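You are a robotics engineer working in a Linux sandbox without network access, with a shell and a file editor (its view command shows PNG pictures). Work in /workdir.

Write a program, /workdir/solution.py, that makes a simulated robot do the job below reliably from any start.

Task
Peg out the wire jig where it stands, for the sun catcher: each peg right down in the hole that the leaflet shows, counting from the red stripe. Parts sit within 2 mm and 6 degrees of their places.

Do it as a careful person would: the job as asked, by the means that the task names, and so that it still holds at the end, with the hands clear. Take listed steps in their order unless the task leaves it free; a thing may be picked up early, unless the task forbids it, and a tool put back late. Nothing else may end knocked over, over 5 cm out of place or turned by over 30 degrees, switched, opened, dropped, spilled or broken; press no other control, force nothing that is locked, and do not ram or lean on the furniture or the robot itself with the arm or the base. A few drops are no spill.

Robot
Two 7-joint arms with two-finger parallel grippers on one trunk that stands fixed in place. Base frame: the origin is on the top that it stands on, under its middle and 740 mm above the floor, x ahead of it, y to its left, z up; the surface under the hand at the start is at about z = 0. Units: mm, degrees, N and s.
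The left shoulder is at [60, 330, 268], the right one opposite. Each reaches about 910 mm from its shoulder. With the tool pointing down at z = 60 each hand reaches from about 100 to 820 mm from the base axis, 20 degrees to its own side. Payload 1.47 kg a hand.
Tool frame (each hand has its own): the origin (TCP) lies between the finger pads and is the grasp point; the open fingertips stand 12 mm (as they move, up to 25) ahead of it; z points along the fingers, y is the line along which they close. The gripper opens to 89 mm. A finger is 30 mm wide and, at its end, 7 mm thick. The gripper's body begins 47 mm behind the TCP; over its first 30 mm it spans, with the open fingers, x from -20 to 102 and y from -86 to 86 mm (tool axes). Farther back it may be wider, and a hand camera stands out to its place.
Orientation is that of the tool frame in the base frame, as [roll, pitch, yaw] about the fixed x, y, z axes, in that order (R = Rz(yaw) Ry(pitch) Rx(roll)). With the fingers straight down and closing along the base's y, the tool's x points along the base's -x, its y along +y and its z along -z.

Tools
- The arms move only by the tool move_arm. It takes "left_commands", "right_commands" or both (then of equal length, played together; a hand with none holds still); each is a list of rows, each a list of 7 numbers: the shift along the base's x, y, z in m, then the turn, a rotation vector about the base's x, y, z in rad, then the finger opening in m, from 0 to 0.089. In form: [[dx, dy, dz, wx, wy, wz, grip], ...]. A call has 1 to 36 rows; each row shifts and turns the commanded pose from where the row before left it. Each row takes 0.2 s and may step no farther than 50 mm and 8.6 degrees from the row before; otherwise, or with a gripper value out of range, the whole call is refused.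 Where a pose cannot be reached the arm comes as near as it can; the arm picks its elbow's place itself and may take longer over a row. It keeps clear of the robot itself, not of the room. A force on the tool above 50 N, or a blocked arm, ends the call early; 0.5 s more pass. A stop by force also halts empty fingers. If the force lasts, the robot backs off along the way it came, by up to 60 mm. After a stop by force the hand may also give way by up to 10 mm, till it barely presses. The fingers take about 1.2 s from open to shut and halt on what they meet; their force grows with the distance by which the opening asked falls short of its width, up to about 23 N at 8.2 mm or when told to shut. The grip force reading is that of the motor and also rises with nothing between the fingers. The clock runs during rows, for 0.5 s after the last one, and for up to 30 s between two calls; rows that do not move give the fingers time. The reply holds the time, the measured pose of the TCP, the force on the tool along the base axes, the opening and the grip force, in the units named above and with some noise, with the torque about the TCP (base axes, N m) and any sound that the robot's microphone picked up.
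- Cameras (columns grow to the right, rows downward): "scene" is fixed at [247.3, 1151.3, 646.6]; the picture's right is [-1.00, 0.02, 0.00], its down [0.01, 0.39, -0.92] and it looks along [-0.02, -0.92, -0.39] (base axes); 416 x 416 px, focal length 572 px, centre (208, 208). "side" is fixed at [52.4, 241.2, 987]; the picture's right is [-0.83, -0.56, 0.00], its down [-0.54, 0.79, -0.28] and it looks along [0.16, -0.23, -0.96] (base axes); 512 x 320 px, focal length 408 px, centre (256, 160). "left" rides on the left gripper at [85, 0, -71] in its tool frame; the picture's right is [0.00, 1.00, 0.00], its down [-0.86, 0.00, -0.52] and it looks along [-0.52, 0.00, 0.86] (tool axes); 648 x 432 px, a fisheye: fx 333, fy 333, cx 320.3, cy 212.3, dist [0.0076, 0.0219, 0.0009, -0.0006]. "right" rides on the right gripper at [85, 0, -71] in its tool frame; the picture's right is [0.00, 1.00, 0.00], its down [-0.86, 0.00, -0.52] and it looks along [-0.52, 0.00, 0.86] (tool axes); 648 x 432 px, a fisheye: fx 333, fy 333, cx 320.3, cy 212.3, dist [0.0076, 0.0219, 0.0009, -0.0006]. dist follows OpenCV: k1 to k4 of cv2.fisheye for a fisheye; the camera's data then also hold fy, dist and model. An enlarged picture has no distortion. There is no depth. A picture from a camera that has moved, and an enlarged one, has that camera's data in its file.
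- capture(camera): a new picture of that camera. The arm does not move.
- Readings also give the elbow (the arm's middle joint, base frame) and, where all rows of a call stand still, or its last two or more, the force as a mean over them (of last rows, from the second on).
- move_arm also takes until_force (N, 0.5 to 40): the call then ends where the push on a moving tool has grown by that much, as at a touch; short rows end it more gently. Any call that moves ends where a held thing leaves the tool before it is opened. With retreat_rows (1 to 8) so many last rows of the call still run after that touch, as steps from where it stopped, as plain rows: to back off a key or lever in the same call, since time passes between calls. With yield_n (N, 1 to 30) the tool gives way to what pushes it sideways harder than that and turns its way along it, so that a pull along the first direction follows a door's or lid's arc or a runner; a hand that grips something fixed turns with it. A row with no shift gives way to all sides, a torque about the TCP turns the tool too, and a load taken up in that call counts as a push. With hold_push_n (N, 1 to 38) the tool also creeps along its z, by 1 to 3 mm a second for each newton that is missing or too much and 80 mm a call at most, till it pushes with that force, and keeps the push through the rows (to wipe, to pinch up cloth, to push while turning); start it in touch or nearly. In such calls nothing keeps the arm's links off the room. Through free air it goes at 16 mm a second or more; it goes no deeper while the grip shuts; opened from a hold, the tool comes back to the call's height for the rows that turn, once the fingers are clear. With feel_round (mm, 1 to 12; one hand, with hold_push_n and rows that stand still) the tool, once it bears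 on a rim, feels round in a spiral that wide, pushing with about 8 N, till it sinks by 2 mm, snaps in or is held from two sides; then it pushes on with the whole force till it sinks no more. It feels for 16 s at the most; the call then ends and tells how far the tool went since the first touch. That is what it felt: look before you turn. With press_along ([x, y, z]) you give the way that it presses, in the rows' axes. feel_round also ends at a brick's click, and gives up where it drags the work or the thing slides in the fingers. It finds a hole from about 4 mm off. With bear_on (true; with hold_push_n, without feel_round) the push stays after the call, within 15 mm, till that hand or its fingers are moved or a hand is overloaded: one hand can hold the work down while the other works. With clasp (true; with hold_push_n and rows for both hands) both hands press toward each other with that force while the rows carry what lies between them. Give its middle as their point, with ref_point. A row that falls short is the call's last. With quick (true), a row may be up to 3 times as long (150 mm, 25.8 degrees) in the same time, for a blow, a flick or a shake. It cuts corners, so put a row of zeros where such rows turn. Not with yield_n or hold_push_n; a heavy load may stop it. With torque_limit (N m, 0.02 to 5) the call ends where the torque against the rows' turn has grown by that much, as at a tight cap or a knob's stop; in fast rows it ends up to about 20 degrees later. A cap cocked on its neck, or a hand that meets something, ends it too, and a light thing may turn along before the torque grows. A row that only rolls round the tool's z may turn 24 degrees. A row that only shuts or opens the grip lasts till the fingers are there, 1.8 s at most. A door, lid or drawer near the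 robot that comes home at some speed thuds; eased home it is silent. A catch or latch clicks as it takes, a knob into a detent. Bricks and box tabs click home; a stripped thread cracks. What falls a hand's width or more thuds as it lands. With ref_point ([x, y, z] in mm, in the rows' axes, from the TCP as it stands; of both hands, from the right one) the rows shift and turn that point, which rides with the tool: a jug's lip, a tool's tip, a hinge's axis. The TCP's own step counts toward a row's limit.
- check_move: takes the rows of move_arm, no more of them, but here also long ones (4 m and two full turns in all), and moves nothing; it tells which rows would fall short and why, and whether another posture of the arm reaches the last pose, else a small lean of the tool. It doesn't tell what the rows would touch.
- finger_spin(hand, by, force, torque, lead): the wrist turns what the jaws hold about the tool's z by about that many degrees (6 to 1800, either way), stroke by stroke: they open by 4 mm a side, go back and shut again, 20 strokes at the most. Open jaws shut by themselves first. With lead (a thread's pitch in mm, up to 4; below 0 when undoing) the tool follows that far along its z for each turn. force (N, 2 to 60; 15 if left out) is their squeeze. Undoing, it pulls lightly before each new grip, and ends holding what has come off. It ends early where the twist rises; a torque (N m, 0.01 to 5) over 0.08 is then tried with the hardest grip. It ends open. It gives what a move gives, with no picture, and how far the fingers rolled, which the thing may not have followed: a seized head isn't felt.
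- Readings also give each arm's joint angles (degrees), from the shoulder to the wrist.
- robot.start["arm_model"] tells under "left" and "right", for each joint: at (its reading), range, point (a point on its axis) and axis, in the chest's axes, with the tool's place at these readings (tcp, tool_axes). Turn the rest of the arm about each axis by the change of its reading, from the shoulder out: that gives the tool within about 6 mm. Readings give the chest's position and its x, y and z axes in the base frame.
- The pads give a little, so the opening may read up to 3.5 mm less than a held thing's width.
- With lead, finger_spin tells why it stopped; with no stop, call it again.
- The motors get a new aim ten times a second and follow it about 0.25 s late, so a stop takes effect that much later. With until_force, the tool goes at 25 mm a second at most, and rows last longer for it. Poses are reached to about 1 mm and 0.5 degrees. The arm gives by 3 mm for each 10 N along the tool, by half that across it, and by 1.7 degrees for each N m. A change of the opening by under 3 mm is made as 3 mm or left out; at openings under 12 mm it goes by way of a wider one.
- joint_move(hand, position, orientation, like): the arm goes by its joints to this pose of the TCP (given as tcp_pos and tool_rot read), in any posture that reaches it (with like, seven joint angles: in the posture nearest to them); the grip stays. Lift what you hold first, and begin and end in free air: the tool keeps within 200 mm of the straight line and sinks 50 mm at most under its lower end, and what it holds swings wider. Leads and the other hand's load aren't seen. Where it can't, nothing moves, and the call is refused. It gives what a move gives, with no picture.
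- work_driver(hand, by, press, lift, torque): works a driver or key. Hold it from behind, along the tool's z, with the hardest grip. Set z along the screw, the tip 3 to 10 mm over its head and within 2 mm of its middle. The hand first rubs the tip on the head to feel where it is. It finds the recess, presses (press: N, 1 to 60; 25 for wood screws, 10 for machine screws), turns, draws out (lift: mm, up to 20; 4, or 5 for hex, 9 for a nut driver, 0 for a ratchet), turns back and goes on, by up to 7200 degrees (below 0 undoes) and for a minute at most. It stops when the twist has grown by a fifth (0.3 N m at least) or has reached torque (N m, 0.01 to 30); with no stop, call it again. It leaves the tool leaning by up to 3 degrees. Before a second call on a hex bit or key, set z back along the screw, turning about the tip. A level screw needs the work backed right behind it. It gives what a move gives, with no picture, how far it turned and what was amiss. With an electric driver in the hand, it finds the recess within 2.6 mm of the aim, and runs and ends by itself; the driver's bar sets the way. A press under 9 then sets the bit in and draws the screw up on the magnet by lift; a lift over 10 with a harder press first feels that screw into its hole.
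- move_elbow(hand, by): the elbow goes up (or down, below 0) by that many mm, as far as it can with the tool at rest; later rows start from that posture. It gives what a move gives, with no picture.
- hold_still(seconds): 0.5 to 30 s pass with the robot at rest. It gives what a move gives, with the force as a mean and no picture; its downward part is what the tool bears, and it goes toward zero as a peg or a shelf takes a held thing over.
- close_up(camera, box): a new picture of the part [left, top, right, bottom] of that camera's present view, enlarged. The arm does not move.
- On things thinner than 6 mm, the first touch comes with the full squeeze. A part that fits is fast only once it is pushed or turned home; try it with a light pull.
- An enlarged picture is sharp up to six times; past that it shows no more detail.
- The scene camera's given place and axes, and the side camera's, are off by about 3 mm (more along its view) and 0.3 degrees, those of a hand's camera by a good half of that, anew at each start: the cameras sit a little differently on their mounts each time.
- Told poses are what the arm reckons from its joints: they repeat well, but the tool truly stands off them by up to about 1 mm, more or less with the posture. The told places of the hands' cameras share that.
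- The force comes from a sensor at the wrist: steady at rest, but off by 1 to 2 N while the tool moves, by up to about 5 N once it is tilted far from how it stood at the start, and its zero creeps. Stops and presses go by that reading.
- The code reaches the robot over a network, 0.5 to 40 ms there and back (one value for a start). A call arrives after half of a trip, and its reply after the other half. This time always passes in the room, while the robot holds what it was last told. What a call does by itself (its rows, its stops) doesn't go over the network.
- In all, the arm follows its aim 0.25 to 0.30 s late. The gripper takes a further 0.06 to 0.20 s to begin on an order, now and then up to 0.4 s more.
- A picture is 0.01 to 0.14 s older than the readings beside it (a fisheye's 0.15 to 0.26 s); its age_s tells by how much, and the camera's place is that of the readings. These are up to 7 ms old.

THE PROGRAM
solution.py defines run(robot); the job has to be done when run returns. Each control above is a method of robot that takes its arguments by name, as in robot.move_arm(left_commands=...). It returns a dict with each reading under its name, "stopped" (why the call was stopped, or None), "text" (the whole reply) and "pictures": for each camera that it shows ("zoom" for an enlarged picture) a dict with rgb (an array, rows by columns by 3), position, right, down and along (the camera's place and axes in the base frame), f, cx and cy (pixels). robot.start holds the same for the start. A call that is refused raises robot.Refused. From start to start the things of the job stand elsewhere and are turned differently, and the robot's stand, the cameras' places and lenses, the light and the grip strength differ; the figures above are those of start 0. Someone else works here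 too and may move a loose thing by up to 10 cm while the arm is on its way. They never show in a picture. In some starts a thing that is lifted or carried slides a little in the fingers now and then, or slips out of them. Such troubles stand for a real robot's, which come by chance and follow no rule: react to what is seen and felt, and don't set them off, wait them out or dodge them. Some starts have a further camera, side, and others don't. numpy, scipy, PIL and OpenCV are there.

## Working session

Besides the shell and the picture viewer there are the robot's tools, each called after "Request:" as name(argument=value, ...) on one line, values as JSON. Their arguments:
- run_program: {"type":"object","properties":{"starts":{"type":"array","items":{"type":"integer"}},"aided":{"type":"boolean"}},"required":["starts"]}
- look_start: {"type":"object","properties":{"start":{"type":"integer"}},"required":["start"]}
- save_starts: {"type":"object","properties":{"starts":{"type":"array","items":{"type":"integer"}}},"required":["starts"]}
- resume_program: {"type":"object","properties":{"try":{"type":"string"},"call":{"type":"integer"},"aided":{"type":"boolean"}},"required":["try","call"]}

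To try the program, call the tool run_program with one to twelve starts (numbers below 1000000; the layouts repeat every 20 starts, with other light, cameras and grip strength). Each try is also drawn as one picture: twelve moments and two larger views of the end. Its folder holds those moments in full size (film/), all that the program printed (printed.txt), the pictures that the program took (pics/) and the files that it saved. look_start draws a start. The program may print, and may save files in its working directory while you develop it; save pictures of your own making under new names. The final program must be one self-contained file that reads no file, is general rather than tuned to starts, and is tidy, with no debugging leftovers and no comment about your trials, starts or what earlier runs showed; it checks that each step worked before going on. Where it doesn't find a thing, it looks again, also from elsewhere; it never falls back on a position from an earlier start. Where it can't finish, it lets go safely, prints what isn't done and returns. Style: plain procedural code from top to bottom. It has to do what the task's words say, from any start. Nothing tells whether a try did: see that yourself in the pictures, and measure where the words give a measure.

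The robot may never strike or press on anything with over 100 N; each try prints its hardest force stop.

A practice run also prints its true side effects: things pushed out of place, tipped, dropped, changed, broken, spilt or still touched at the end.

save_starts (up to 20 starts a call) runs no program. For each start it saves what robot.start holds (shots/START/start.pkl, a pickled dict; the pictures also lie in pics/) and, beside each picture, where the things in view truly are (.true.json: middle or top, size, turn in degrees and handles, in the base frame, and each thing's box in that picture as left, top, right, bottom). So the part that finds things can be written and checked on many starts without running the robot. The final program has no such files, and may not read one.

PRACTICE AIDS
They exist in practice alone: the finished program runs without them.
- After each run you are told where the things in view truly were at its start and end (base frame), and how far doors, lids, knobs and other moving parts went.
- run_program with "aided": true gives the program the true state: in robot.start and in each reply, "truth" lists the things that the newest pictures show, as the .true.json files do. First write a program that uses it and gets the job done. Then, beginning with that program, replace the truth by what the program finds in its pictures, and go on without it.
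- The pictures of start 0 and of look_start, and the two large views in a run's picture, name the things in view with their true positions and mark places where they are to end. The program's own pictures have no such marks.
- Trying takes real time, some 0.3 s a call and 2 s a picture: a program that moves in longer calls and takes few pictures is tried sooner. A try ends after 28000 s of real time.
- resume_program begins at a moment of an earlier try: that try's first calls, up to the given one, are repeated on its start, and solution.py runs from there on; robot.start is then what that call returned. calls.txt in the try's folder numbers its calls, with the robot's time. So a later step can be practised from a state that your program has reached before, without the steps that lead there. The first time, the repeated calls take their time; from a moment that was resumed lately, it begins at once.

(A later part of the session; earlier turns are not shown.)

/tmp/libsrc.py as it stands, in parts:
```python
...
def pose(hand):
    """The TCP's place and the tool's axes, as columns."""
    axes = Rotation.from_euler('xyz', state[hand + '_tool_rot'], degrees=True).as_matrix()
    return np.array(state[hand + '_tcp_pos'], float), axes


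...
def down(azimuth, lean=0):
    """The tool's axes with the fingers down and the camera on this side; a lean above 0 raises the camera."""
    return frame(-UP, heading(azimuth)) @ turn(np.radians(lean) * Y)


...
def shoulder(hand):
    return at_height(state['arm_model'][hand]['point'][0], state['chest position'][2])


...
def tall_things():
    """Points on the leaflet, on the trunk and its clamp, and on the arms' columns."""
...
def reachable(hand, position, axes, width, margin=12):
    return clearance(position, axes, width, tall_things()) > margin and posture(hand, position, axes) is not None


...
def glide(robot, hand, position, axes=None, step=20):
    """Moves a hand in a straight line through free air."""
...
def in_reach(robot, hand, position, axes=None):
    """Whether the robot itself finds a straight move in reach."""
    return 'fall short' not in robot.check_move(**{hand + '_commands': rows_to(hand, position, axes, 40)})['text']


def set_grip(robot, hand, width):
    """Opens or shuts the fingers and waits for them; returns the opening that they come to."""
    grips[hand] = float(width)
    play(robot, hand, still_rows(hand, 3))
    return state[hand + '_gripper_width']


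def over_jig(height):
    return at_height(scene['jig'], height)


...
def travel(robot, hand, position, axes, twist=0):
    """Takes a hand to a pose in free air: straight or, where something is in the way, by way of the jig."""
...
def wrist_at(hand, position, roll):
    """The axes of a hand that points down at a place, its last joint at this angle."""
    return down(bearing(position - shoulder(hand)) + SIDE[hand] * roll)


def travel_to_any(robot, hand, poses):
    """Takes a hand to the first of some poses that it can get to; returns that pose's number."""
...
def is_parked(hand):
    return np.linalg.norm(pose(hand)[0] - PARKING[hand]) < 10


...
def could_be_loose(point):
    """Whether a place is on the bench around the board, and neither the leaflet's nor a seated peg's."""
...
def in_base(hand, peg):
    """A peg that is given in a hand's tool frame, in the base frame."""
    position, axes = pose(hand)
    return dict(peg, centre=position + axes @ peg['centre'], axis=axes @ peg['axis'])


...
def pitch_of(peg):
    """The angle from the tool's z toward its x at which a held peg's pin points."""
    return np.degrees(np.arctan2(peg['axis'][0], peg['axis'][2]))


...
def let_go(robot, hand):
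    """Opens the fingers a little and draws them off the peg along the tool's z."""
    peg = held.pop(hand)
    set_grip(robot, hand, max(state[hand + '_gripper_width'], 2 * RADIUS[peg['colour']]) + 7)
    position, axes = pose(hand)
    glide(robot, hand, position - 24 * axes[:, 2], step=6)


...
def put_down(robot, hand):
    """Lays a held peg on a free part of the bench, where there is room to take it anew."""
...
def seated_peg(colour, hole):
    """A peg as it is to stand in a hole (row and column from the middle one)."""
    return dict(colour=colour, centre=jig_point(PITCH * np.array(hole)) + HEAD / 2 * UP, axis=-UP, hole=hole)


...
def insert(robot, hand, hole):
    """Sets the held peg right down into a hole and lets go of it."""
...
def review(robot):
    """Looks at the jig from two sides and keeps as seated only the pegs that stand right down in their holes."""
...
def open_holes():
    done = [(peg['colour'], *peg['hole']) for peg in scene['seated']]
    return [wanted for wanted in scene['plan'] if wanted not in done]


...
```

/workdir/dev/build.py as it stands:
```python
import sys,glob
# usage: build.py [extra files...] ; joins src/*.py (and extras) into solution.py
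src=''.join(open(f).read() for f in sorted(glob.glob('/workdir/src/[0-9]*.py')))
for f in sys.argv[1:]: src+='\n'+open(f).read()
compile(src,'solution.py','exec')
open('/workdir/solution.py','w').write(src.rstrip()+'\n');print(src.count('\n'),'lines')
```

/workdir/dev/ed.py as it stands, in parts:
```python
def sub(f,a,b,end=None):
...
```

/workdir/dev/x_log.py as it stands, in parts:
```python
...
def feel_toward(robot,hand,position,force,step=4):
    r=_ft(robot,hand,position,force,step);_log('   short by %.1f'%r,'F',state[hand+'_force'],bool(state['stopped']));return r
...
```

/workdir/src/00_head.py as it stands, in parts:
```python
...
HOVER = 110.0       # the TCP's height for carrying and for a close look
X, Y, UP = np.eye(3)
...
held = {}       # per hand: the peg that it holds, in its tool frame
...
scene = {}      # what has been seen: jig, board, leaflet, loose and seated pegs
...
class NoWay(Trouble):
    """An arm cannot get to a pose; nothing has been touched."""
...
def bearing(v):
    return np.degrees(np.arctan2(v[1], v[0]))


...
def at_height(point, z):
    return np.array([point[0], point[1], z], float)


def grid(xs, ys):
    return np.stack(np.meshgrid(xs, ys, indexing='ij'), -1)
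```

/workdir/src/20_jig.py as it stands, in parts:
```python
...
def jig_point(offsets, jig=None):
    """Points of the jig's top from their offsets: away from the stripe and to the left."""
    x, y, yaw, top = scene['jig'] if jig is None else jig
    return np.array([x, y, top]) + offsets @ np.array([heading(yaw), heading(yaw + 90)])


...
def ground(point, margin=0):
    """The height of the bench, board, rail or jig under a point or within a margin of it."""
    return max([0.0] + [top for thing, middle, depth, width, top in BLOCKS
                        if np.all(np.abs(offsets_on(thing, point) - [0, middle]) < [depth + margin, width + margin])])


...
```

View /workdir/runs/014_start0/film.png

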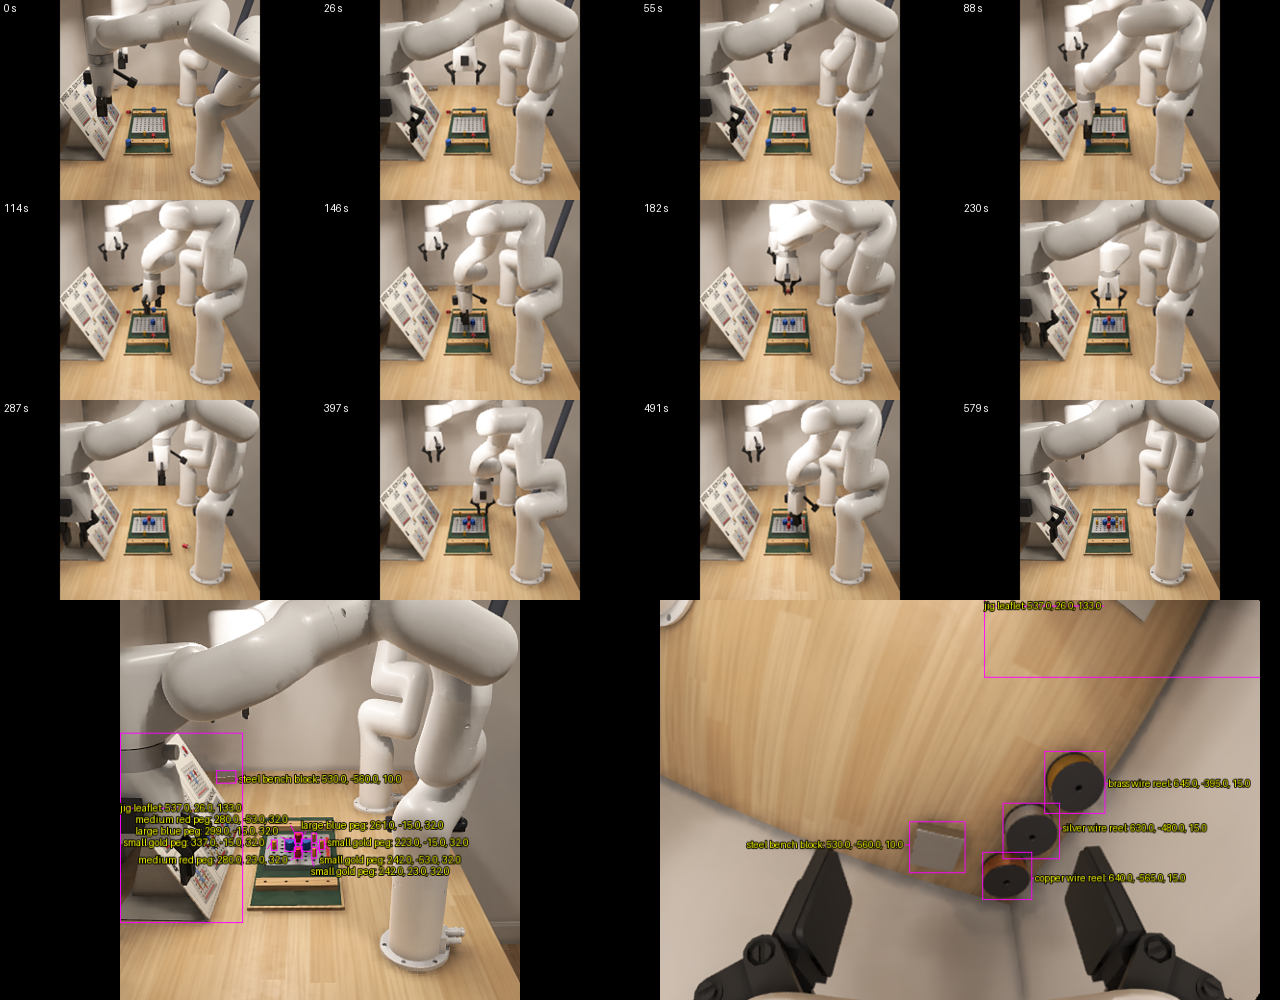

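```bash
cd /workdir && grep -hE "short by|play|!!|check_hold|hand_over|put_down" runs/014_start4/log.txt | cut -c1-170; echo; grep -hE "short by|play|!!|check_hold|hand_over|put_down|inspect" runs/014_start3/log.txt | cut -c1-170; cat dev/ed.py
```

```text
  90.7         short by -0.2 F [-0.3, 0.0, -0.3] False
  96.0       -> check_hold #16 left c[ 0.7 -0.  20.4] pitch -0.1 fit 0.98 w 24.1 free 0.0 true d[-0.1 -0.7 -0. ] tilt 0
  99.1       -> check_hold #17 left c[ 0.6 -0.  21. ] pitch -0.2 fit 0.98 w 24.1 free 0.0 true d[ 0.1 -0.3 -0.4] tilt 0
 104.0         short by -1.1 F [0.0, 0.1, -0.6] False
 108.8         short by 2.2 F [-1.0, 1.3, 2.6] False
 131.3         short by -0.5 F [0.0, 0.0, -0.5] False
 136.4       -> check_hold #22 left c[-0.1 -0.  18.7] pitch -0.0 fit 0.93 w 24.1 free 0.0 true d[-0.   0.3  0.6] tilt 0
 139.4       -> check_hold #23 left c[-0.2  0.  19.4] pitch -0.0 fit 0.98 w 24.1 free 0.0 true d[-0.1  0.6 -0.2] tilt 0
 142.6         short by -0.9 F [-0.1, 0.2, -0.7] False
 147.7         short by 2.6 F [-1.1, 1.2, 3.7] False
 177.5         short by -0.0 F [0.1, -0.1, -0.4] False
 182.6       -> check_hold #28 left c[ 0.3 -0.  20.3] pitch 0.0 fit 1.00 w 17.8 free 0.0 true d[-0.7 -1.   0.2] tilt 0
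 185.9       -> check_hold #29 left c[ 0.1  0.  20. ] pitch 0.0 fit 1.00 w 17.8 free 0.0 true d[0.7 0.2 0.3] tilt 1
 189.2         short by -0.1 F [0.0, 0.1, -0.6] False
 194.2         short by 3.1 F [-0.2, 0.4, 0.1] True
 217.2         short by -0.6 F [-0.1, -0.1, -0.6] False
 222.4       -> check_hold #34 left c[ 0.9  0.  18.9] pitch 0.2 fit 1.00 w 17.8 free 0.0 true d[-0.  -0.4  0.7] tilt 1
 226.7       -> check_hold #35 left c[ 0.9  0.  19. ] pitch 0.2 fit 0.88 w 17.8 free 0.0 true d[ 0.7 -0.3  0.3] tilt 1
 229.9         short by -0.3 F [-0.1, -0.1, -0.4] False
 234.8         short by 3.1 F [-0.3, -0.1, 0.0] True
 256.5         short by 0.0 F [0.1, 0.1, -0.1] False
 261.5       -> check_hold #40 left c[ 0.1  0.  19.6] pitch 0.0 fit 0.89 w 11.9 free 0.0 true d[-0.3 -1.   0.7] tilt 1
 264.6       -> check_hold #41 left c[ 0.2 -0.  19.7] pitch -0.1 fit 0.84 w 11.9 free 0.0 true d[-0.8 -0.8  0.9] tilt 1
 269.6         short by -0.1 F [0.1, 0.0, -0.3] False
 274.6         short by 3.4 F [0.1, 0.2, 0.0] True
 298.4         short by 0.5 F [0.0, 0.1, -0.4] False
 303.5       -> check_hold #47 left c[ 0.7  0.  20. ] pitch 0.0 fit 0.93 w 11.9 free 0.0 true d[ 1.2  0.2 -0.5] tilt 0
 306.4       -> check_hold #48 left c[ 0.9  0.  19.9] pitch -0.0 fit 0.95 w 11.9 free 0.0 true d[ 0.2 -0.2  0.3] tilt 0
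 310.7         short by 0.5 F [0.1, -0.1, -0.5] False
 315.8         short by 3.1 F [0.2, 0.0, 0.4] True
 337.7         short by 0.2 F [0.2, 0.2, -0.4] False
 343.2       -> check_hold #54 left c[ 0.7 -0.  19.3] pitch -0.1 fit 0.93 w 11.9 free 0.0 true d[0.4 0.2 0. ] tilt 0
 348.0       -> check_hold #55 left c[ 0.9 -0.  19.1] pitch -0.1 fit 0.84 w 11.9 free 0.0 true d[-1.  -0.4  0.5] tilt 0
 352.2         short by 0.7 F [0.0, 0.4, -0.6] False
 357.1         short by 3.6 F [0.2, 0.0, -0.1] True
 379.9         short by -1.2 F [0.2, 0.0, -0.1] False
 384.9       -> check_hold #61 left c[ 0.5 -0.  18.6] pitch 0.0 fit 0.93 w 11.9 free 0.0 true d[-0.2  0.2 -0.3] tilt 0
 387.9       -> check_hold #62 left c[ 0.6 -0.  18.7] pitch -0.0 fit 0.89 w 11.9 free 0.0 true d[-0.2  0.5 -0.2] tilt 0
 392.2         short by -0.4 F [0.3, 0.0, -0.4] False
 397.6         short by 3.0 F [0.2, 0.2, 0.3] True

  82.1        !! travel the left hand has no free way to [495. 153. 110.]
  99.3     -> inspect blue c[497.5 150.8  11.3] a[  0   0 100] f0.79 true d[-0.5  1.2 -0.3] tilt 180
  99.3        !! travel the left hand has no free way to [497. 151. 110.]
 121.4         short by -0.9 F [-0.2, 0.3, 0.3] False
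 126.8       -> check_hold #16 left c[-0.1 -0.  26.2] pitch 180.0 fit 0.89 w 23.7 free 12.2 true d[ 1.  -0.  -0.1] tilt 180
 126.8    hand_over  left
 147.9       -> check_hold #18 left c[ 0.3  0.  26.5] pitch 180.0 fit 0.91 w 23.7 free 12.6 true d[-0.3  0.1 -1.1] tilt 90
 152.3         short by -0.3 F [1.6, 0.6, -1.2] False
 173.0       -> check_hold #19 right c[-0.5 -0.  25.7] pitch -0.1 fit 0.93 w 23.7 free 0.0 true d[-0.2 -0.2  0.1] tilt 0
 176.4         short by -0.1 F [-0.1, -0.3, -0.1] False
 181.4         short by 3.2 F [-1.5, -1.9, 5.1] False
 195.8     -> inspect blue c[ 307.2 -209.9   35.9] a[   0    0 -100] f0.82 true d[ 0.8 -0.1  0.1] tilt 0
 206.1         short by -0.1 F [-0.2, -0.2, -0.1] False
 211.2       -> check_hold #24 right c[ 0.4  0.  19.7] pitch 0.4 fit 0.96 w 23.9 free 0.0 true d[-0.6  0.3 -0. ] tilt 0
 213.9       -> check_hold #25 right c[ 0.4  0.  19.6] pitch 0.4 fit 0.98 w 23.9 free 0.0 true d[-0.5 -0.1  0.4] tilt 0
 217.2         short by -0.1 F [-0.3, -0.1, -0.3] False
 222.2         short by 3.1 F [-1.1, -1.0, 4.6] False
 236.4     -> inspect red c[307.2  79.9  36.1] a[   0    0 -100] f1.00 true d[-0.2  0.1 -0.1] tilt 0
 245.9         short by 0.3 F [-0.3, -0.2, 0.1] False
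 251.1       -> check_hold #30 right c[-0.2  0.  20.6] pitch 0.3 fit 0.96 w 17.6 free 0.0 true d[ 0.7 -0.  -0. ] tilt 1
 254.4       -> check_hold #31 right c[-0.2  0.  20.2] pitch 0.3 fit 0.96 w 17.6 free 0.0 true d[ 0.4  0.  -0.6] tilt 1
 257.8         short by -0.3 F [-0.5, -0.1, -0.1] False
 263.1         short by 2.7 F [-0.4, -0.3, 0.3] True
 276.0     -> inspect red c[ 424.  -234.7   33.9] a[   0    0 -100] f1.00 true d[-0.  -0.3  0.1] tilt 0
 285.6         short by 0.4 F [-0.1, 0.1, 0.2] False
 290.8       -> check_hold #36 right c[ 0.5  0.  19.6] pitch 0.1 fit 0.96 w 18.1 free 0.0 true d[-0.1  0.  -0. ] tilt 1
 295.2       -> check_hold #37 right c[ 0.7  0.  19.8] pitch 0.1 fit 0.96 w 18.1 free 0.0 true d[-0.6 -0.1  0.8] tilt 1
 298.6         short by 0.3 F [-0.2, 0.0, -0.1] False
 303.4         short by 3.3 F [-0.2, 0.0, 0.5] True
 316.5     -> inspect gold c[330.9  48.9  33.9] a[   0    0 -100] f1.00 true d[0.1 0.1 0.1] tilt 0
 326.1         short by -0.6 F [-0.2, 0.1, -0.2] False
 331.5       -> check_hold #42 right c[ 0.2  0.  18.8] pitch 0.2 fit 0.93 w 12.0 free 0.0 true d[0.3 0.7 0.5] tilt 0
 334.0       -> check_hold #43 right c[-0.1 -0.  19.4] pitch 0.2 fit 0.80 w 12.0 free 0.0 true d[ 0.4 -0.1 -0.3] tilt 0
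 338.4         short by 0.1 F [0.1, 0.0, -0.3] False
 343.5         short by 2.6 F [-0.3, 0.2, 0.6] True
 359.3     -> inspect gold c[255.7 165.7  23. ] a[   0    0 -100] f0.82 true d[ 0.3  0.3 -0. ] tilt 0
 368.8         short by 0.4 F [-0.3, -0.1, 0.1] False
 374.2       -> check_hold #49 right c[ 0.4 -0.  20.3] pitch -0.1 fit 0.93 w 12.0 free 0.0 true d[-0.4  0.4 -0.6] tilt 1
 378.6       -> check_hold #50 right c[ 0.3  0.  20.7] pitch -0.2 fit 0.96 w 12.0 free 0.0 true d[ 0.   0.3 -0.2] tilt 0
 383.0         short by -0.7 F [0.0, 0.1, 0.1] False
 386.7         short by 13.0 F [-0.5, -0.1, 0.0] True
 388.9      play right {'hold_push_n': 9} [ 292.3 -102.4   68.1] [-2.9, -1.6, 9.2] w 12.0 | None
 392.5         short by 0.4 F [-0.2, -0.1, -0.4] False
 397.6         short by 2.5 F [0.5, -0.2, 0.4] True
 410.5     -> inspect gold c[ 352.4 -210.1   35.7] a[   0    0 -100] f0.85 true d[0.6 0.1 0.3] tilt 0
 419.9         short by 0.4 F [-0.2, -0.2, 0.0] False
 425.1       -> check_hold #56 right c[ 0.7  0.  20.4] pitch 0.0 fit 0.75 w 12.0 free 0.0 true d[-0.   0.1 -0.8] tilt 0
 428.8       -> check_hold #57 right c[ 0.9  0.  20.3] pitch 0.0 fit 0.91 w 12.0 free 0.0 true d[-0.5  0.4 -0.2] tilt 0
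 432.1         short by -0.0 F [-0.4, -0.2, -0.2] False
 437.1         short by 2.5 F [-1.1, -1.4, 4.9] False
 452.4     -> inspect gold c[ 262.6 -210.3   35.6] a[   0    0 -100] f0.91 true d[0.4 0.3 0.4] tilt 0
 474.4         short by -0.7 F [0.1, 0.1, 0.5] False
 479.6       -> check_hold #62 left c[ 0.4  0.  18.8] pitch 0.2 fit 0.96 w 12.0 free 0.0 true d[-0.8  1.  -0.3] tilt 0
 482.0       -> check_hold #63 left c[ 0.1  0.  18.8] pitch 0.2 fit 0.91 w 12.0 free 0.0 true d[0.  0.7 0.1] tilt 0
 486.4         short by -0.0 F [0.0, 0.0, 0.3] False
 491.6         short by 3.1 F [0.3, 0.4, 0.8] True
def sub(f,a,b,end=None):
    import glob
    f=glob.glob('/workdir/src/'+f+'*')[0];s=open(f).read()
    if end is None:
        assert s.count(a)==1,(f,a,s.count(a));s=s.replace(a,b)
    else:
        assert s.count(a)==1,(f,a,s.count(a))
        i=s.index(a);j=len(s) if end=='' else s.index(end,i+1);s=s[:i]+b+s[j:]
    open(f,'w').write(s)
```

```bash
cd /workdir && cat > /tmp/e1.py <<'EOF'
import sys; sys.path.insert(0,'/workdir/dev')
from ed import sub
sub('60','def travel_to_any(','''def travel_to_any(robot, hand, poses):
    """Takes a hand to the first of some poses that it can get to, and from there on to any further places given.

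    It stays at the pose, and returns the pose's number.
    """
    for number, (position, axes, *onward) in enumerate(poses[:12]):
        try:
            travel(robot, hand, position, axes)
        except NoWay:
            continue
        if all(in_reach(robot, hand, place) for place in onward):
            return number
    raise NoWay(f'the {hand} hand cannot get to where it is needed')


''','def is_parked(')
sub('80','def put_down(','''def put_down(robot, hand):
    """Lays a held peg on a free part of the bench, where there is room to take it anew."""
    pitch = pitch_of(held[hand])
    lean = np.clip(min((upright - pitch for upright in (-180, -90, 0, 90, 180)), key=abs), -15, 15)
    tall, options = tall_things(), []
    for spot in jig_point(grid(np.arange(-190, 150, 30), np.arange(-320, 321, 40)).reshape(-1, 2)):
        others = [np.linalg.norm((other['centre'] - spot)[:2]) for other in scene['loose']]
        room = np.linalg.norm((tall - spot)[:, :2], axis=1).min()
        if ground(spot, 45) == 0 and could_be_loose(spot) and min(others, default=99) > 65 and room > 90:
            stretch = abs(np.linalg.norm((spot - shoulder(hand))[:2]) - 360)
            cost = stretch + np.linalg.norm(spot - over_jig(0)) - 2 * min(room, 150)
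            options += [(cost, spot, down(bearing(wrist_at(hand, spot, roll)[:, 0]), lean)) for roll in (-60, 60)]
    options.sort(key=lambda option: option[0])
    poses = ((at_height(spot, HOVER), axes, at_height(spot, 20)) for _, spot, axes in options
             if all(reachable(hand, at_height(spot, z), axes, 40) for z in (HOVER, 30)))
    travel_to_any(robot, hand, list(itertools.islice(poses, 12)))
    glide(robot, hand, at_height(pose(hand)[0], 70))
    feel_toward(robot, hand, at_height(pose(hand)[0], 20), 3, 2)
    glide(robot, hand, pose(hand)[0] + 0.7 * UP)
    scene['loose'].append(in_base(hand, held[hand]))
    let_go(robot, hand)
    glide(robot, hand, at_height(pose(hand)[0], HOVER))


''','def seated_peg(')
sub('80','''    options.sort(key=lambda option: option[0])
    return options[travel_to_any(robot, hand, [(option[2] + 50 * UP, option[3]) for option in options])][1]
''','''    options.sort(key=lambda option: option[0])
    poses = [(position + 50 * UP, axes, position) for *_, position, axes in options]
    return options[travel_to_any(robot, hand, poses)][1]
''')
sub('80','''            cost += 25 / min(gap, 10) + (7 - play_each_side)
''','''            cost += 25 / min(gap, 10) + (7 - play_each_side)
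            cost += 10 * sum(np.linalg.norm(position - place) < 5 and abs(axes[:, 1] @ across) > 0.9
                             for place, across in scene['tried'])
''')
sub('80','''    set_grip(robot, hand, opening + 20)
''','''    scene['tried'].append((position, axes[:, 1]))
    set_grip(robot, hand, opening + 20)
''')
sub('80','''"""The grasps that keep clear of all else, the best first: hand, TCP, axes and opening."""''','''"""The grasps that keep clear of all else, the best and untried ones first: hand, TCP, axes and opening."""''')
sub('90','scene.update(loose=[], seated=[], surveys=0','scene.update(loose=[], seated=[], tried=[], surveys=0')
sub('90','''            before = open_holes()
            review(robot)
            if open_holes() == before:
                return
''','''            before = open_holes()
            review(robot)
            if open_holes() == before:
                return
            for wanted in open_holes():
                failures[wanted] += 2
''')
EOF
python /tmp/e1.py && python dev/build.py dev/x_log.py
```

```text
1452 lines
```

Request:
run_program(starts=[5,7,8,10,11,12], aided=true)

```text
start 5: the program ran to its end; ended at 499 s after 427 calls; force stops 0; side effects: none; picture: runs/015_start5/film.png
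truly, at the start (base frame, mm): large blue peg middle [250.0, 202.0, 28.0], turned -109.0 degrees; large blue peg middle [158.0, -160.0, 30.0], turned -90.0 degrees; medium red peg middle [145.0, 181.0, 28.0], turned 62.0 degrees; medium red peg middle [236.0, -125.0, 28.0], turned 168.0 degrees; small gold peg middle [83.0, 140.0, 28.0], turned -7.0 degrees; small gold peg middle [207.0, 159.0, 28.0], turned 84.0 degrees; small gold peg middle [118.0, -179.0, 30.0], turned 8.0 degrees; small gold peg middle [178.0, -124.0, 28.0], turned 87.0 degrees; jig leaflet middle [410.0, -29.0, 133.0], turned -89.0 degrees; green thread cone middle [555.0, 420.0, 38.0], turned 90.0 degrees; orange thread cone middle [540.0, 363.0, 38.0], turned 90.0 degrees; ribbon reel middle [530.0, 505.0, 11.0], turned 90.0 degrees; beeswax cake middle [435.0, 510.0, 7.0], turned 90.0 degrees; blue thread cone middle [557.0, 305.0, 38.0], turned 90.0 degrees; wire jig middle [180.0, -15.0, 19.0], turned -90.0 degrees; green project board middle [180.0, -15.0, 13.0], turned -90.0 degrees
truly, at the end (base frame, mm): large blue peg middle [199.0, -14.0, 32.0], turned -109.0 degrees; large blue peg middle [161.0, -15.0, 32.0], turned -91.0 degrees; medium red peg middle [180.0, -52.0, 32.0], turned 47.0 degrees; medium red peg middle [180.0, 24.0, 32.0], turned -87.0 degrees; small gold peg middle [123.0, -15.0, 32.0], turned 171.0 degrees; small gold peg middle [142.0, -53.0, 32.0], turned 40.0 degrees; small gold peg middle [237.0, -15.0, 32.0], turned -38.0 degrees; small gold peg middle [143.0, 24.0, 32.0], turned 72.0 degrees; brass wire reel middle [545.0, -395.0, 15.0], turned 90.0 degrees; silver wire reel middle [530.0, -480.0, 15.0], turned 90.0 degrees; beeswax cake middle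 [435.0, 510.0, 7.0], turned 90.0 degrees; ribbon reel middle [530.0, 505.0, 11.0], turned 90.0 degrees; green thread cone middle [555.0, 420.0, 38.0], turned 90.0 degrees; orange thread cone middle [540.0, 363.0, 38.0], turned 90.0 degrees; steel bench block middle [430.0, -560.0, 10.0], turned 98.0 degrees; copper wire reel middle [540.0, -565.0, 15.0], turned 90.0 degrees
Done: every peg stands in its hole.

start 7: the program ran to its end; ended at 719 s after 589 calls; force stops 0; side effects: none; picture: runs/015_start7/film.png
truly, at the start (base frame, mm): large blue peg middle [368.0, 247.0, 28.0], turned 138.0 degrees; large blue peg middle [258.0, -110.0, 30.0], turned -90.0 degrees; medium red peg middle [282.0, 259.0, 17.0], turned -173.0 degrees; medium red peg middle [384.0, -135.0, 17.0], turned -73.0 degrees; small gold peg middle [201.0, 261.0, 17.0], turned -163.0 degrees; small gold peg middle [302.0, 277.0, 6.0], turned -167.0 degrees; small gold peg middle [176.0, -117.0, 17.0], turned 139.0 degrees; small gold peg middle [303.0, -110.0, 30.0], turned -90.0 degrees; jig leaflet middle [513.0, -48.0, 133.0], turned -90.0 degrees; beeswax cake middle [535.0, 560.0, 7.0], turned 90.0 degrees; wire jig middle [280.0, 35.0, 19.0], turned -90.0 degrees; green project board middle [280.0, 35.0, 13.0], turned -90.0 degrees; orange thread cone middle [640.0, 413.0, 38.0], turned 90.0 degrees; green thread cone middle [655.0, 470.0, 38.0], turned 90.0 degrees; ribbon reel middle [630.0, 555.0, 11.0], turned 90.0 degrees; blue thread cone middle [657.0, 355.0, 38.0], turned 90.0 degrees
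truly, at the end (base frame, mm): large blue peg middle [299.0, 34.0, 32.0], turned 33.0 degrees; large blue peg middle [261.0, 35.0, 32.0], turned -75.0 degrees; medium red peg middle [280.0, 72.0, 32.0], turned 98.0 degrees; medium red peg middle [280.0, -4.0, 32.0], turned 118.0 degrees; small gold peg middle [242.0, -3.0, 32.0], turned -72.0 degrees; small gold peg middle [337.0, 34.0, 32.0], turned 178.0 degrees; small gold peg middle [242.0, 73.0, 32.0], turned 124.0 degrees; small gold peg middle [223.0, 35.0, 32.0], turned -90.0 degrees; beeswax cake middle [535.0, 560.0, 7.0], turned 90.0 degrees; steel bench block middle [530.0, -510.0, 10.0], turned 98.0 degrees; silver wire reel middle [630.0, -430.0, 15.0], turned 90.0 degrees; brass wire reel middle [645.0, -345.0, 15.0], turned 90.0 degrees; ribbon reel middle [630.0, 555.0, 11.0], turned 90.0 degrees; green thread cone middle [655.0, 470.0, 38.0], turned 90.0 degrees; copper wire reel middle [640.0, -515.0, 15.0], turned 90.0 degrees; orange thread cone middle [640.0, 413.0, 38.0], turned 90.0 degrees
Taking stock: the left arm was stopped on its way: stopped (left hand): the held thing left the tool; the commanded pose is now the measured one.
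Taking stock: the right arm was stopped on its way: stopped (right hand): the held thing left the tool; the commanded pose is now the measured one.
Done: every peg stands in its hole.

start 8: the program ran to its end; ended at 531 s after 422 calls; force stops 0; side effects: none; picture: runs/015_start8/film.png
truly, at the start (base frame, mm): large blue peg middle [411.0, 274.0, 17.0], turned -97.0 degrees; large blue peg middle [308.0, -160.0, 30.0], turned -90.0 degrees; medium red peg middle [278.0, 201.0, 28.0], turned -75.0 degrees; medium red peg middle [469.0, -148.0, 9.0], turned -92.0 degrees; small gold peg middle [262.0, 130.0, 30.0], turned -90.0 degrees; small gold peg middle [337.0, 100.0, 28.0], turned -170.0 degrees; small gold peg middle [237.0, -139.0, 28.0], turned -171.0 degrees; small gold peg middle [374.0, -126.0, 28.0], turned -77.0 degrees; wire jig middle [330.0, -15.0, 19.0], turned -90.0 degrees; jig leaflet middle [592.0, -95.0, 133.0], turned -90.0 degrees; green project board middle [330.0, -15.0, 13.0], turned -90.0 degrees; beeswax cake middle [585.0, 510.0, 7.0], turned 90.0 degrees; orange thread cone middle [690.0, 363.0, 38.0], turned 90.0 degrees; green thread cone middle [705.0, 420.0, 38.0], turned 90.0 degrees; ribbon reel middle [680.0, 505.0, 11.0], turned 90.0 degrees; blue thread cone middle [707.0, 305.0, 38.0], turned 90.0 degrees
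truly, at the end (base frame, mm): large blue peg middle [311.0, -15.0, 32.0], turned -37.0 degrees; large blue peg middle [349.0, -15.0, 32.0], turned -30.0 degrees; medium red peg middle [330.0, 23.0, 32.0], turned -179.0 degrees; medium red peg middle [330.0, -53.0, 32.0], turned -79.0 degrees; small gold peg middle [387.0, -15.0, 32.0], turned -150.0 degrees; small gold peg middle [273.0, -15.0, 32.0], turned 174.0 degrees; small gold peg middle [292.0, -53.0, 32.0], turned 146.0 degrees; small gold peg middle [292.0, 23.0, 32.0], turned -62.0 degrees; beeswax cake middle [585.0, 510.0, 7.0], turned 90.0 degrees; brass wire reel middle [695.0, -395.0, 15.0], turned 90.0 degrees; steel bench block middle [580.0, -560.0, 10.0], turned 98.0 degrees; silver wire reel middle [680.0, -480.0, 15.0], turned 90.0 degrees; jig leaflet middle [592.0, -95.0, 133.0], turned -90.0 degrees; ribbon reel middle [680.0, 505.0, 11.0], turned 90.0 degrees; green thread cone middle [705.0, 420.0, 38.0], turned 90.0 degrees; orange thread cone middle [690.0, 363.0, 38.0], turned 90.0 degrees
Done: every peg stands in its hole.

start 10: the program ran to its end; ended at 430 s after 379 calls; force stops 0; side effects: none; picture: runs/015_start10/film.png
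truly, at the start (base frame, mm): large blue peg middle [304.0, 131.0, 28.0], turned 118.0 degrees; large blue peg middle [208.0, -210.0, 30.0], turned -90.0 degrees; medium red peg middle [208.0, 80.0, 30.0], turned -90.0 degrees; medium red peg middle [271.0, -172.0, 28.0], turned -170.0 degrees; small gold peg middle [159.0, 159.0, 17.0], turned 72.0 degrees; small gold peg middle [253.0, 80.0, 30.0], turned -90.0 degrees; small gold peg middle [118.0, -222.0, 17.0], turned 28.0 degrees; small gold peg middle [253.0, -210.0, 30.0], turned -90.0 degrees; jig leaflet middle [483.0, -54.0, 133.0], turned -96.0 degrees; blue thread cone middle [607.0, 255.0, 38.0], turned 90.0 degrees; orange thread cone middle [590.0, 313.0, 38.0], turned 90.0 degrees; green thread cone middle [605.0, 370.0, 38.0], turned 90.0 degrees; wire jig middle [230.0, -65.0, 19.0], turned -90.0 degrees; green project board middle [230.0, -65.0, 13.0], turned -90.0 degrees; beeswax cake middle [485.0, 460.0, 7.0], turned 90.0 degrees; ribbon reel middle [580.0, 455.0, 11.0], turned 90.0 degrees
truly, at the end (base frame, mm): large blue peg middle [211.0, -65.0, 32.0], turned 88.0 degrees; large blue peg middle [249.0, -65.0, 32.0], turned -120.0 degrees; medium red peg middle [230.0, -27.0, 32.0], turned -15.0 degrees; medium red peg middle [230.0, -103.0, 32.0], turned 175.0 degrees; small gold peg middle [287.0, -65.0, 32.0], turned 42.0 degrees; small gold peg middle [173.0, -65.0, 32.0], turned -105.0 degrees; small gold peg middle [192.0, -103.0, 32.0], turned 28.0 degrees; small gold peg middle [192.0, -27.0, 32.0], turned 164.0 degrees; brass wire reel middle [595.0, -445.0, 15.0], turned 90.0 degrees; beeswax cake middle [485.0, 460.0, 7.0], turned 90.0 degrees; ribbon reel middle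 [580.0, 455.0, 11.0], turned 90.0 degrees; silver wire reel middle [580.0, -530.0, 15.0], turned 90.0 degrees; green thread cone middle [605.0, 370.0, 38.0], turned 90.0 degrees; steel bench block middle [480.0, -610.0, 10.0], turned 98.0 degrees; orange thread cone middle [590.0, 313.0, 38.0], turned 90.0 degrees; copper wire reel middle [590.0, -615.0, 15.0], turned 90.0 degrees
Done: every peg stands in its hole.

start 11: the program ran to its end; ended at 9 s after 7 calls; force stops 0; side effects: none; picture: runs/015_start11/film.png
truly, at the start (base frame, mm): large blue peg middle [495.0, 92.0, 17.0], turned 146.0 degrees; large blue peg middle [308.0, -260.0, 30.0], turned -90.0 degrees; medium red peg middle [283.0, -9.0, 28.0], turned 1.0 degrees; medium red peg middle [398.0, -260.0, 30.0], turned -90.0 degrees; small gold peg middle [262.0, 30.0, 30.0], turned -90.0 degrees; small gold peg middle [338.0, -10.0, 17.0], turned -179.0 degrees; small gold peg middle [263.0, -260.0, 30.0], turned -90.0 degrees; small gold peg middle [352.0, -232.0, 28.0], turned 170.0 degrees; jig leaflet middle [591.0, -175.0, 133.0], turned -97.0 degrees; wire jig middle [330.0, -115.0, 19.0], turned -90.0 degrees; green project board middle [330.0, -115.0, 13.0], turned -90.0 degrees
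truly, at the end (base frame, mm): large blue peg middle [495.0, 92.0, 17.0], turned 146.0 degrees; large blue peg middle [308.0, -260.0, 30.0], turned -90.0 degrees; medium red peg middle [283.0, -9.0, 28.0], turned 1.0 degrees; medium red peg middle [398.0, -260.0, 30.0], turned -90.0 degrees; small gold peg middle [262.0, 30.0, 30.0], turned -90.0 degrees; small gold peg middle [338.0, -10.0, 17.0], turned -179.0 degrees; small gold peg middle [263.0, -260.0, 30.0], turned -90.0 degrees; small gold peg middle [352.0, -232.0, 28.0], turned 170.0 degrees; jig leaflet middle [591.0, -175.0, 133.0], turned -97.0 degrees; beeswax cake middle [585.0, 410.0, 7.0], turned 90.0 degrees; wire jig middle [330.0, -115.0, 19.0], turned -90.0 degrees; green project board middle [330.0, -115.0, 13.0], turned -90.0 degrees; ribbon reel middle [680.0, 405.0, 11.0], turned 90.0 degrees; green thread cone middle [705.0, 320.0, 38.0], turned 90.0 degrees; orange thread cone middle [690.0, 263.0, 38.0], turned 90.0 degrees
Stopping: the jig was not found.
The hands could not be put away: the right hand has no free way to [ 340. -300.  270.].
Not done: no peg has been set.

start 12: the program ran to its end; ended at 487 s after 391 calls; force stops 0; side effects: none; picture: runs/015_start12/film.png
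truly, at the start (base frame, mm): large blue peg middle [440.0, 182.0, 17.0], turned 89.0 degrees; large blue peg middle [309.0, -117.0, 23.0], turned 1.0 degrees; medium red peg middle [304.0, 170.0, 28.0], turned 95.0 degrees; medium red peg middle [439.0, -89.0, 17.0], turned 151.0 degrees; small gold peg middle [226.0, 181.0, 17.0], turned 140.0 degrees; small gold peg middle [352.0, 130.0, 30.0], turned -90.0 degrees; small gold peg middle [262.0, -160.0, 30.0], turned -90.0 degrees; small gold peg middle [352.0, -160.0, 30.0], turned -90.0 degrees; jig leaflet middle [587.0, -45.0, 133.0], turned -89.0 degrees; wire jig middle [330.0, -15.0, 19.0], turned -90.0 degrees; green project board middle [330.0, -15.0, 13.0], turned -90.0 degrees; beeswax cake middle [585.0, 510.0, 7.0], turned 90.0 degrees; orange thread cone middle [690.0, 363.0, 38.0], turned 90.0 degrees; green thread cone middle [705.0, 420.0, 38.0], turned 90.0 degrees; blue thread cone middle [707.0, 305.0, 38.0], turned 90.0 degrees; ribbon reel middle [680.0, 505.0, 11.0], turned 90.0 degrees
truly, at the end (base frame, mm): large blue peg middle [311.0, -15.0, 32.0], turned 57.0 degrees; large blue peg middle [349.0, -14.0, 32.0], turned -85.0 degrees; medium red peg middle [330.0, 24.0, 32.0], turned 139.0 degrees; medium red peg middle [330.0, -52.0, 32.0], turned 91.0 degrees; small gold peg middle [292.0, -52.0, 32.0], turned 65.0 degrees; small gold peg middle [292.0, 24.0, 32.0], turned -60.0 degrees; small gold peg middle [387.0, -15.0, 32.0], turned -150.0 degrees; small gold peg middle [273.0, -15.0, 32.0], turned -78.0 degrees; beeswax cake middle [585.0, 510.0, 7.0], turned 90.0 degrees; brass wire reel middle [695.0, -395.0, 15.0], turned 90.0 degrees; steel bench block middle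 [580.0, -560.0, 10.0], turned 98.0 degrees; silver wire reel middle [680.0, -480.0, 15.0], turned 90.0 degrees; ribbon reel middle [680.0, 505.0, 11.0], turned 90.0 degrees; green thread cone middle [705.0, 420.0, 38.0], turned 90.0 degrees; orange thread cone middle [690.0, 363.0, 38.0], turned 90.0 degrees; copper wire reel middle [690.0, -565.0, 15.0], turned 90.0 degrees
Done: every peg stands in its hole.
```

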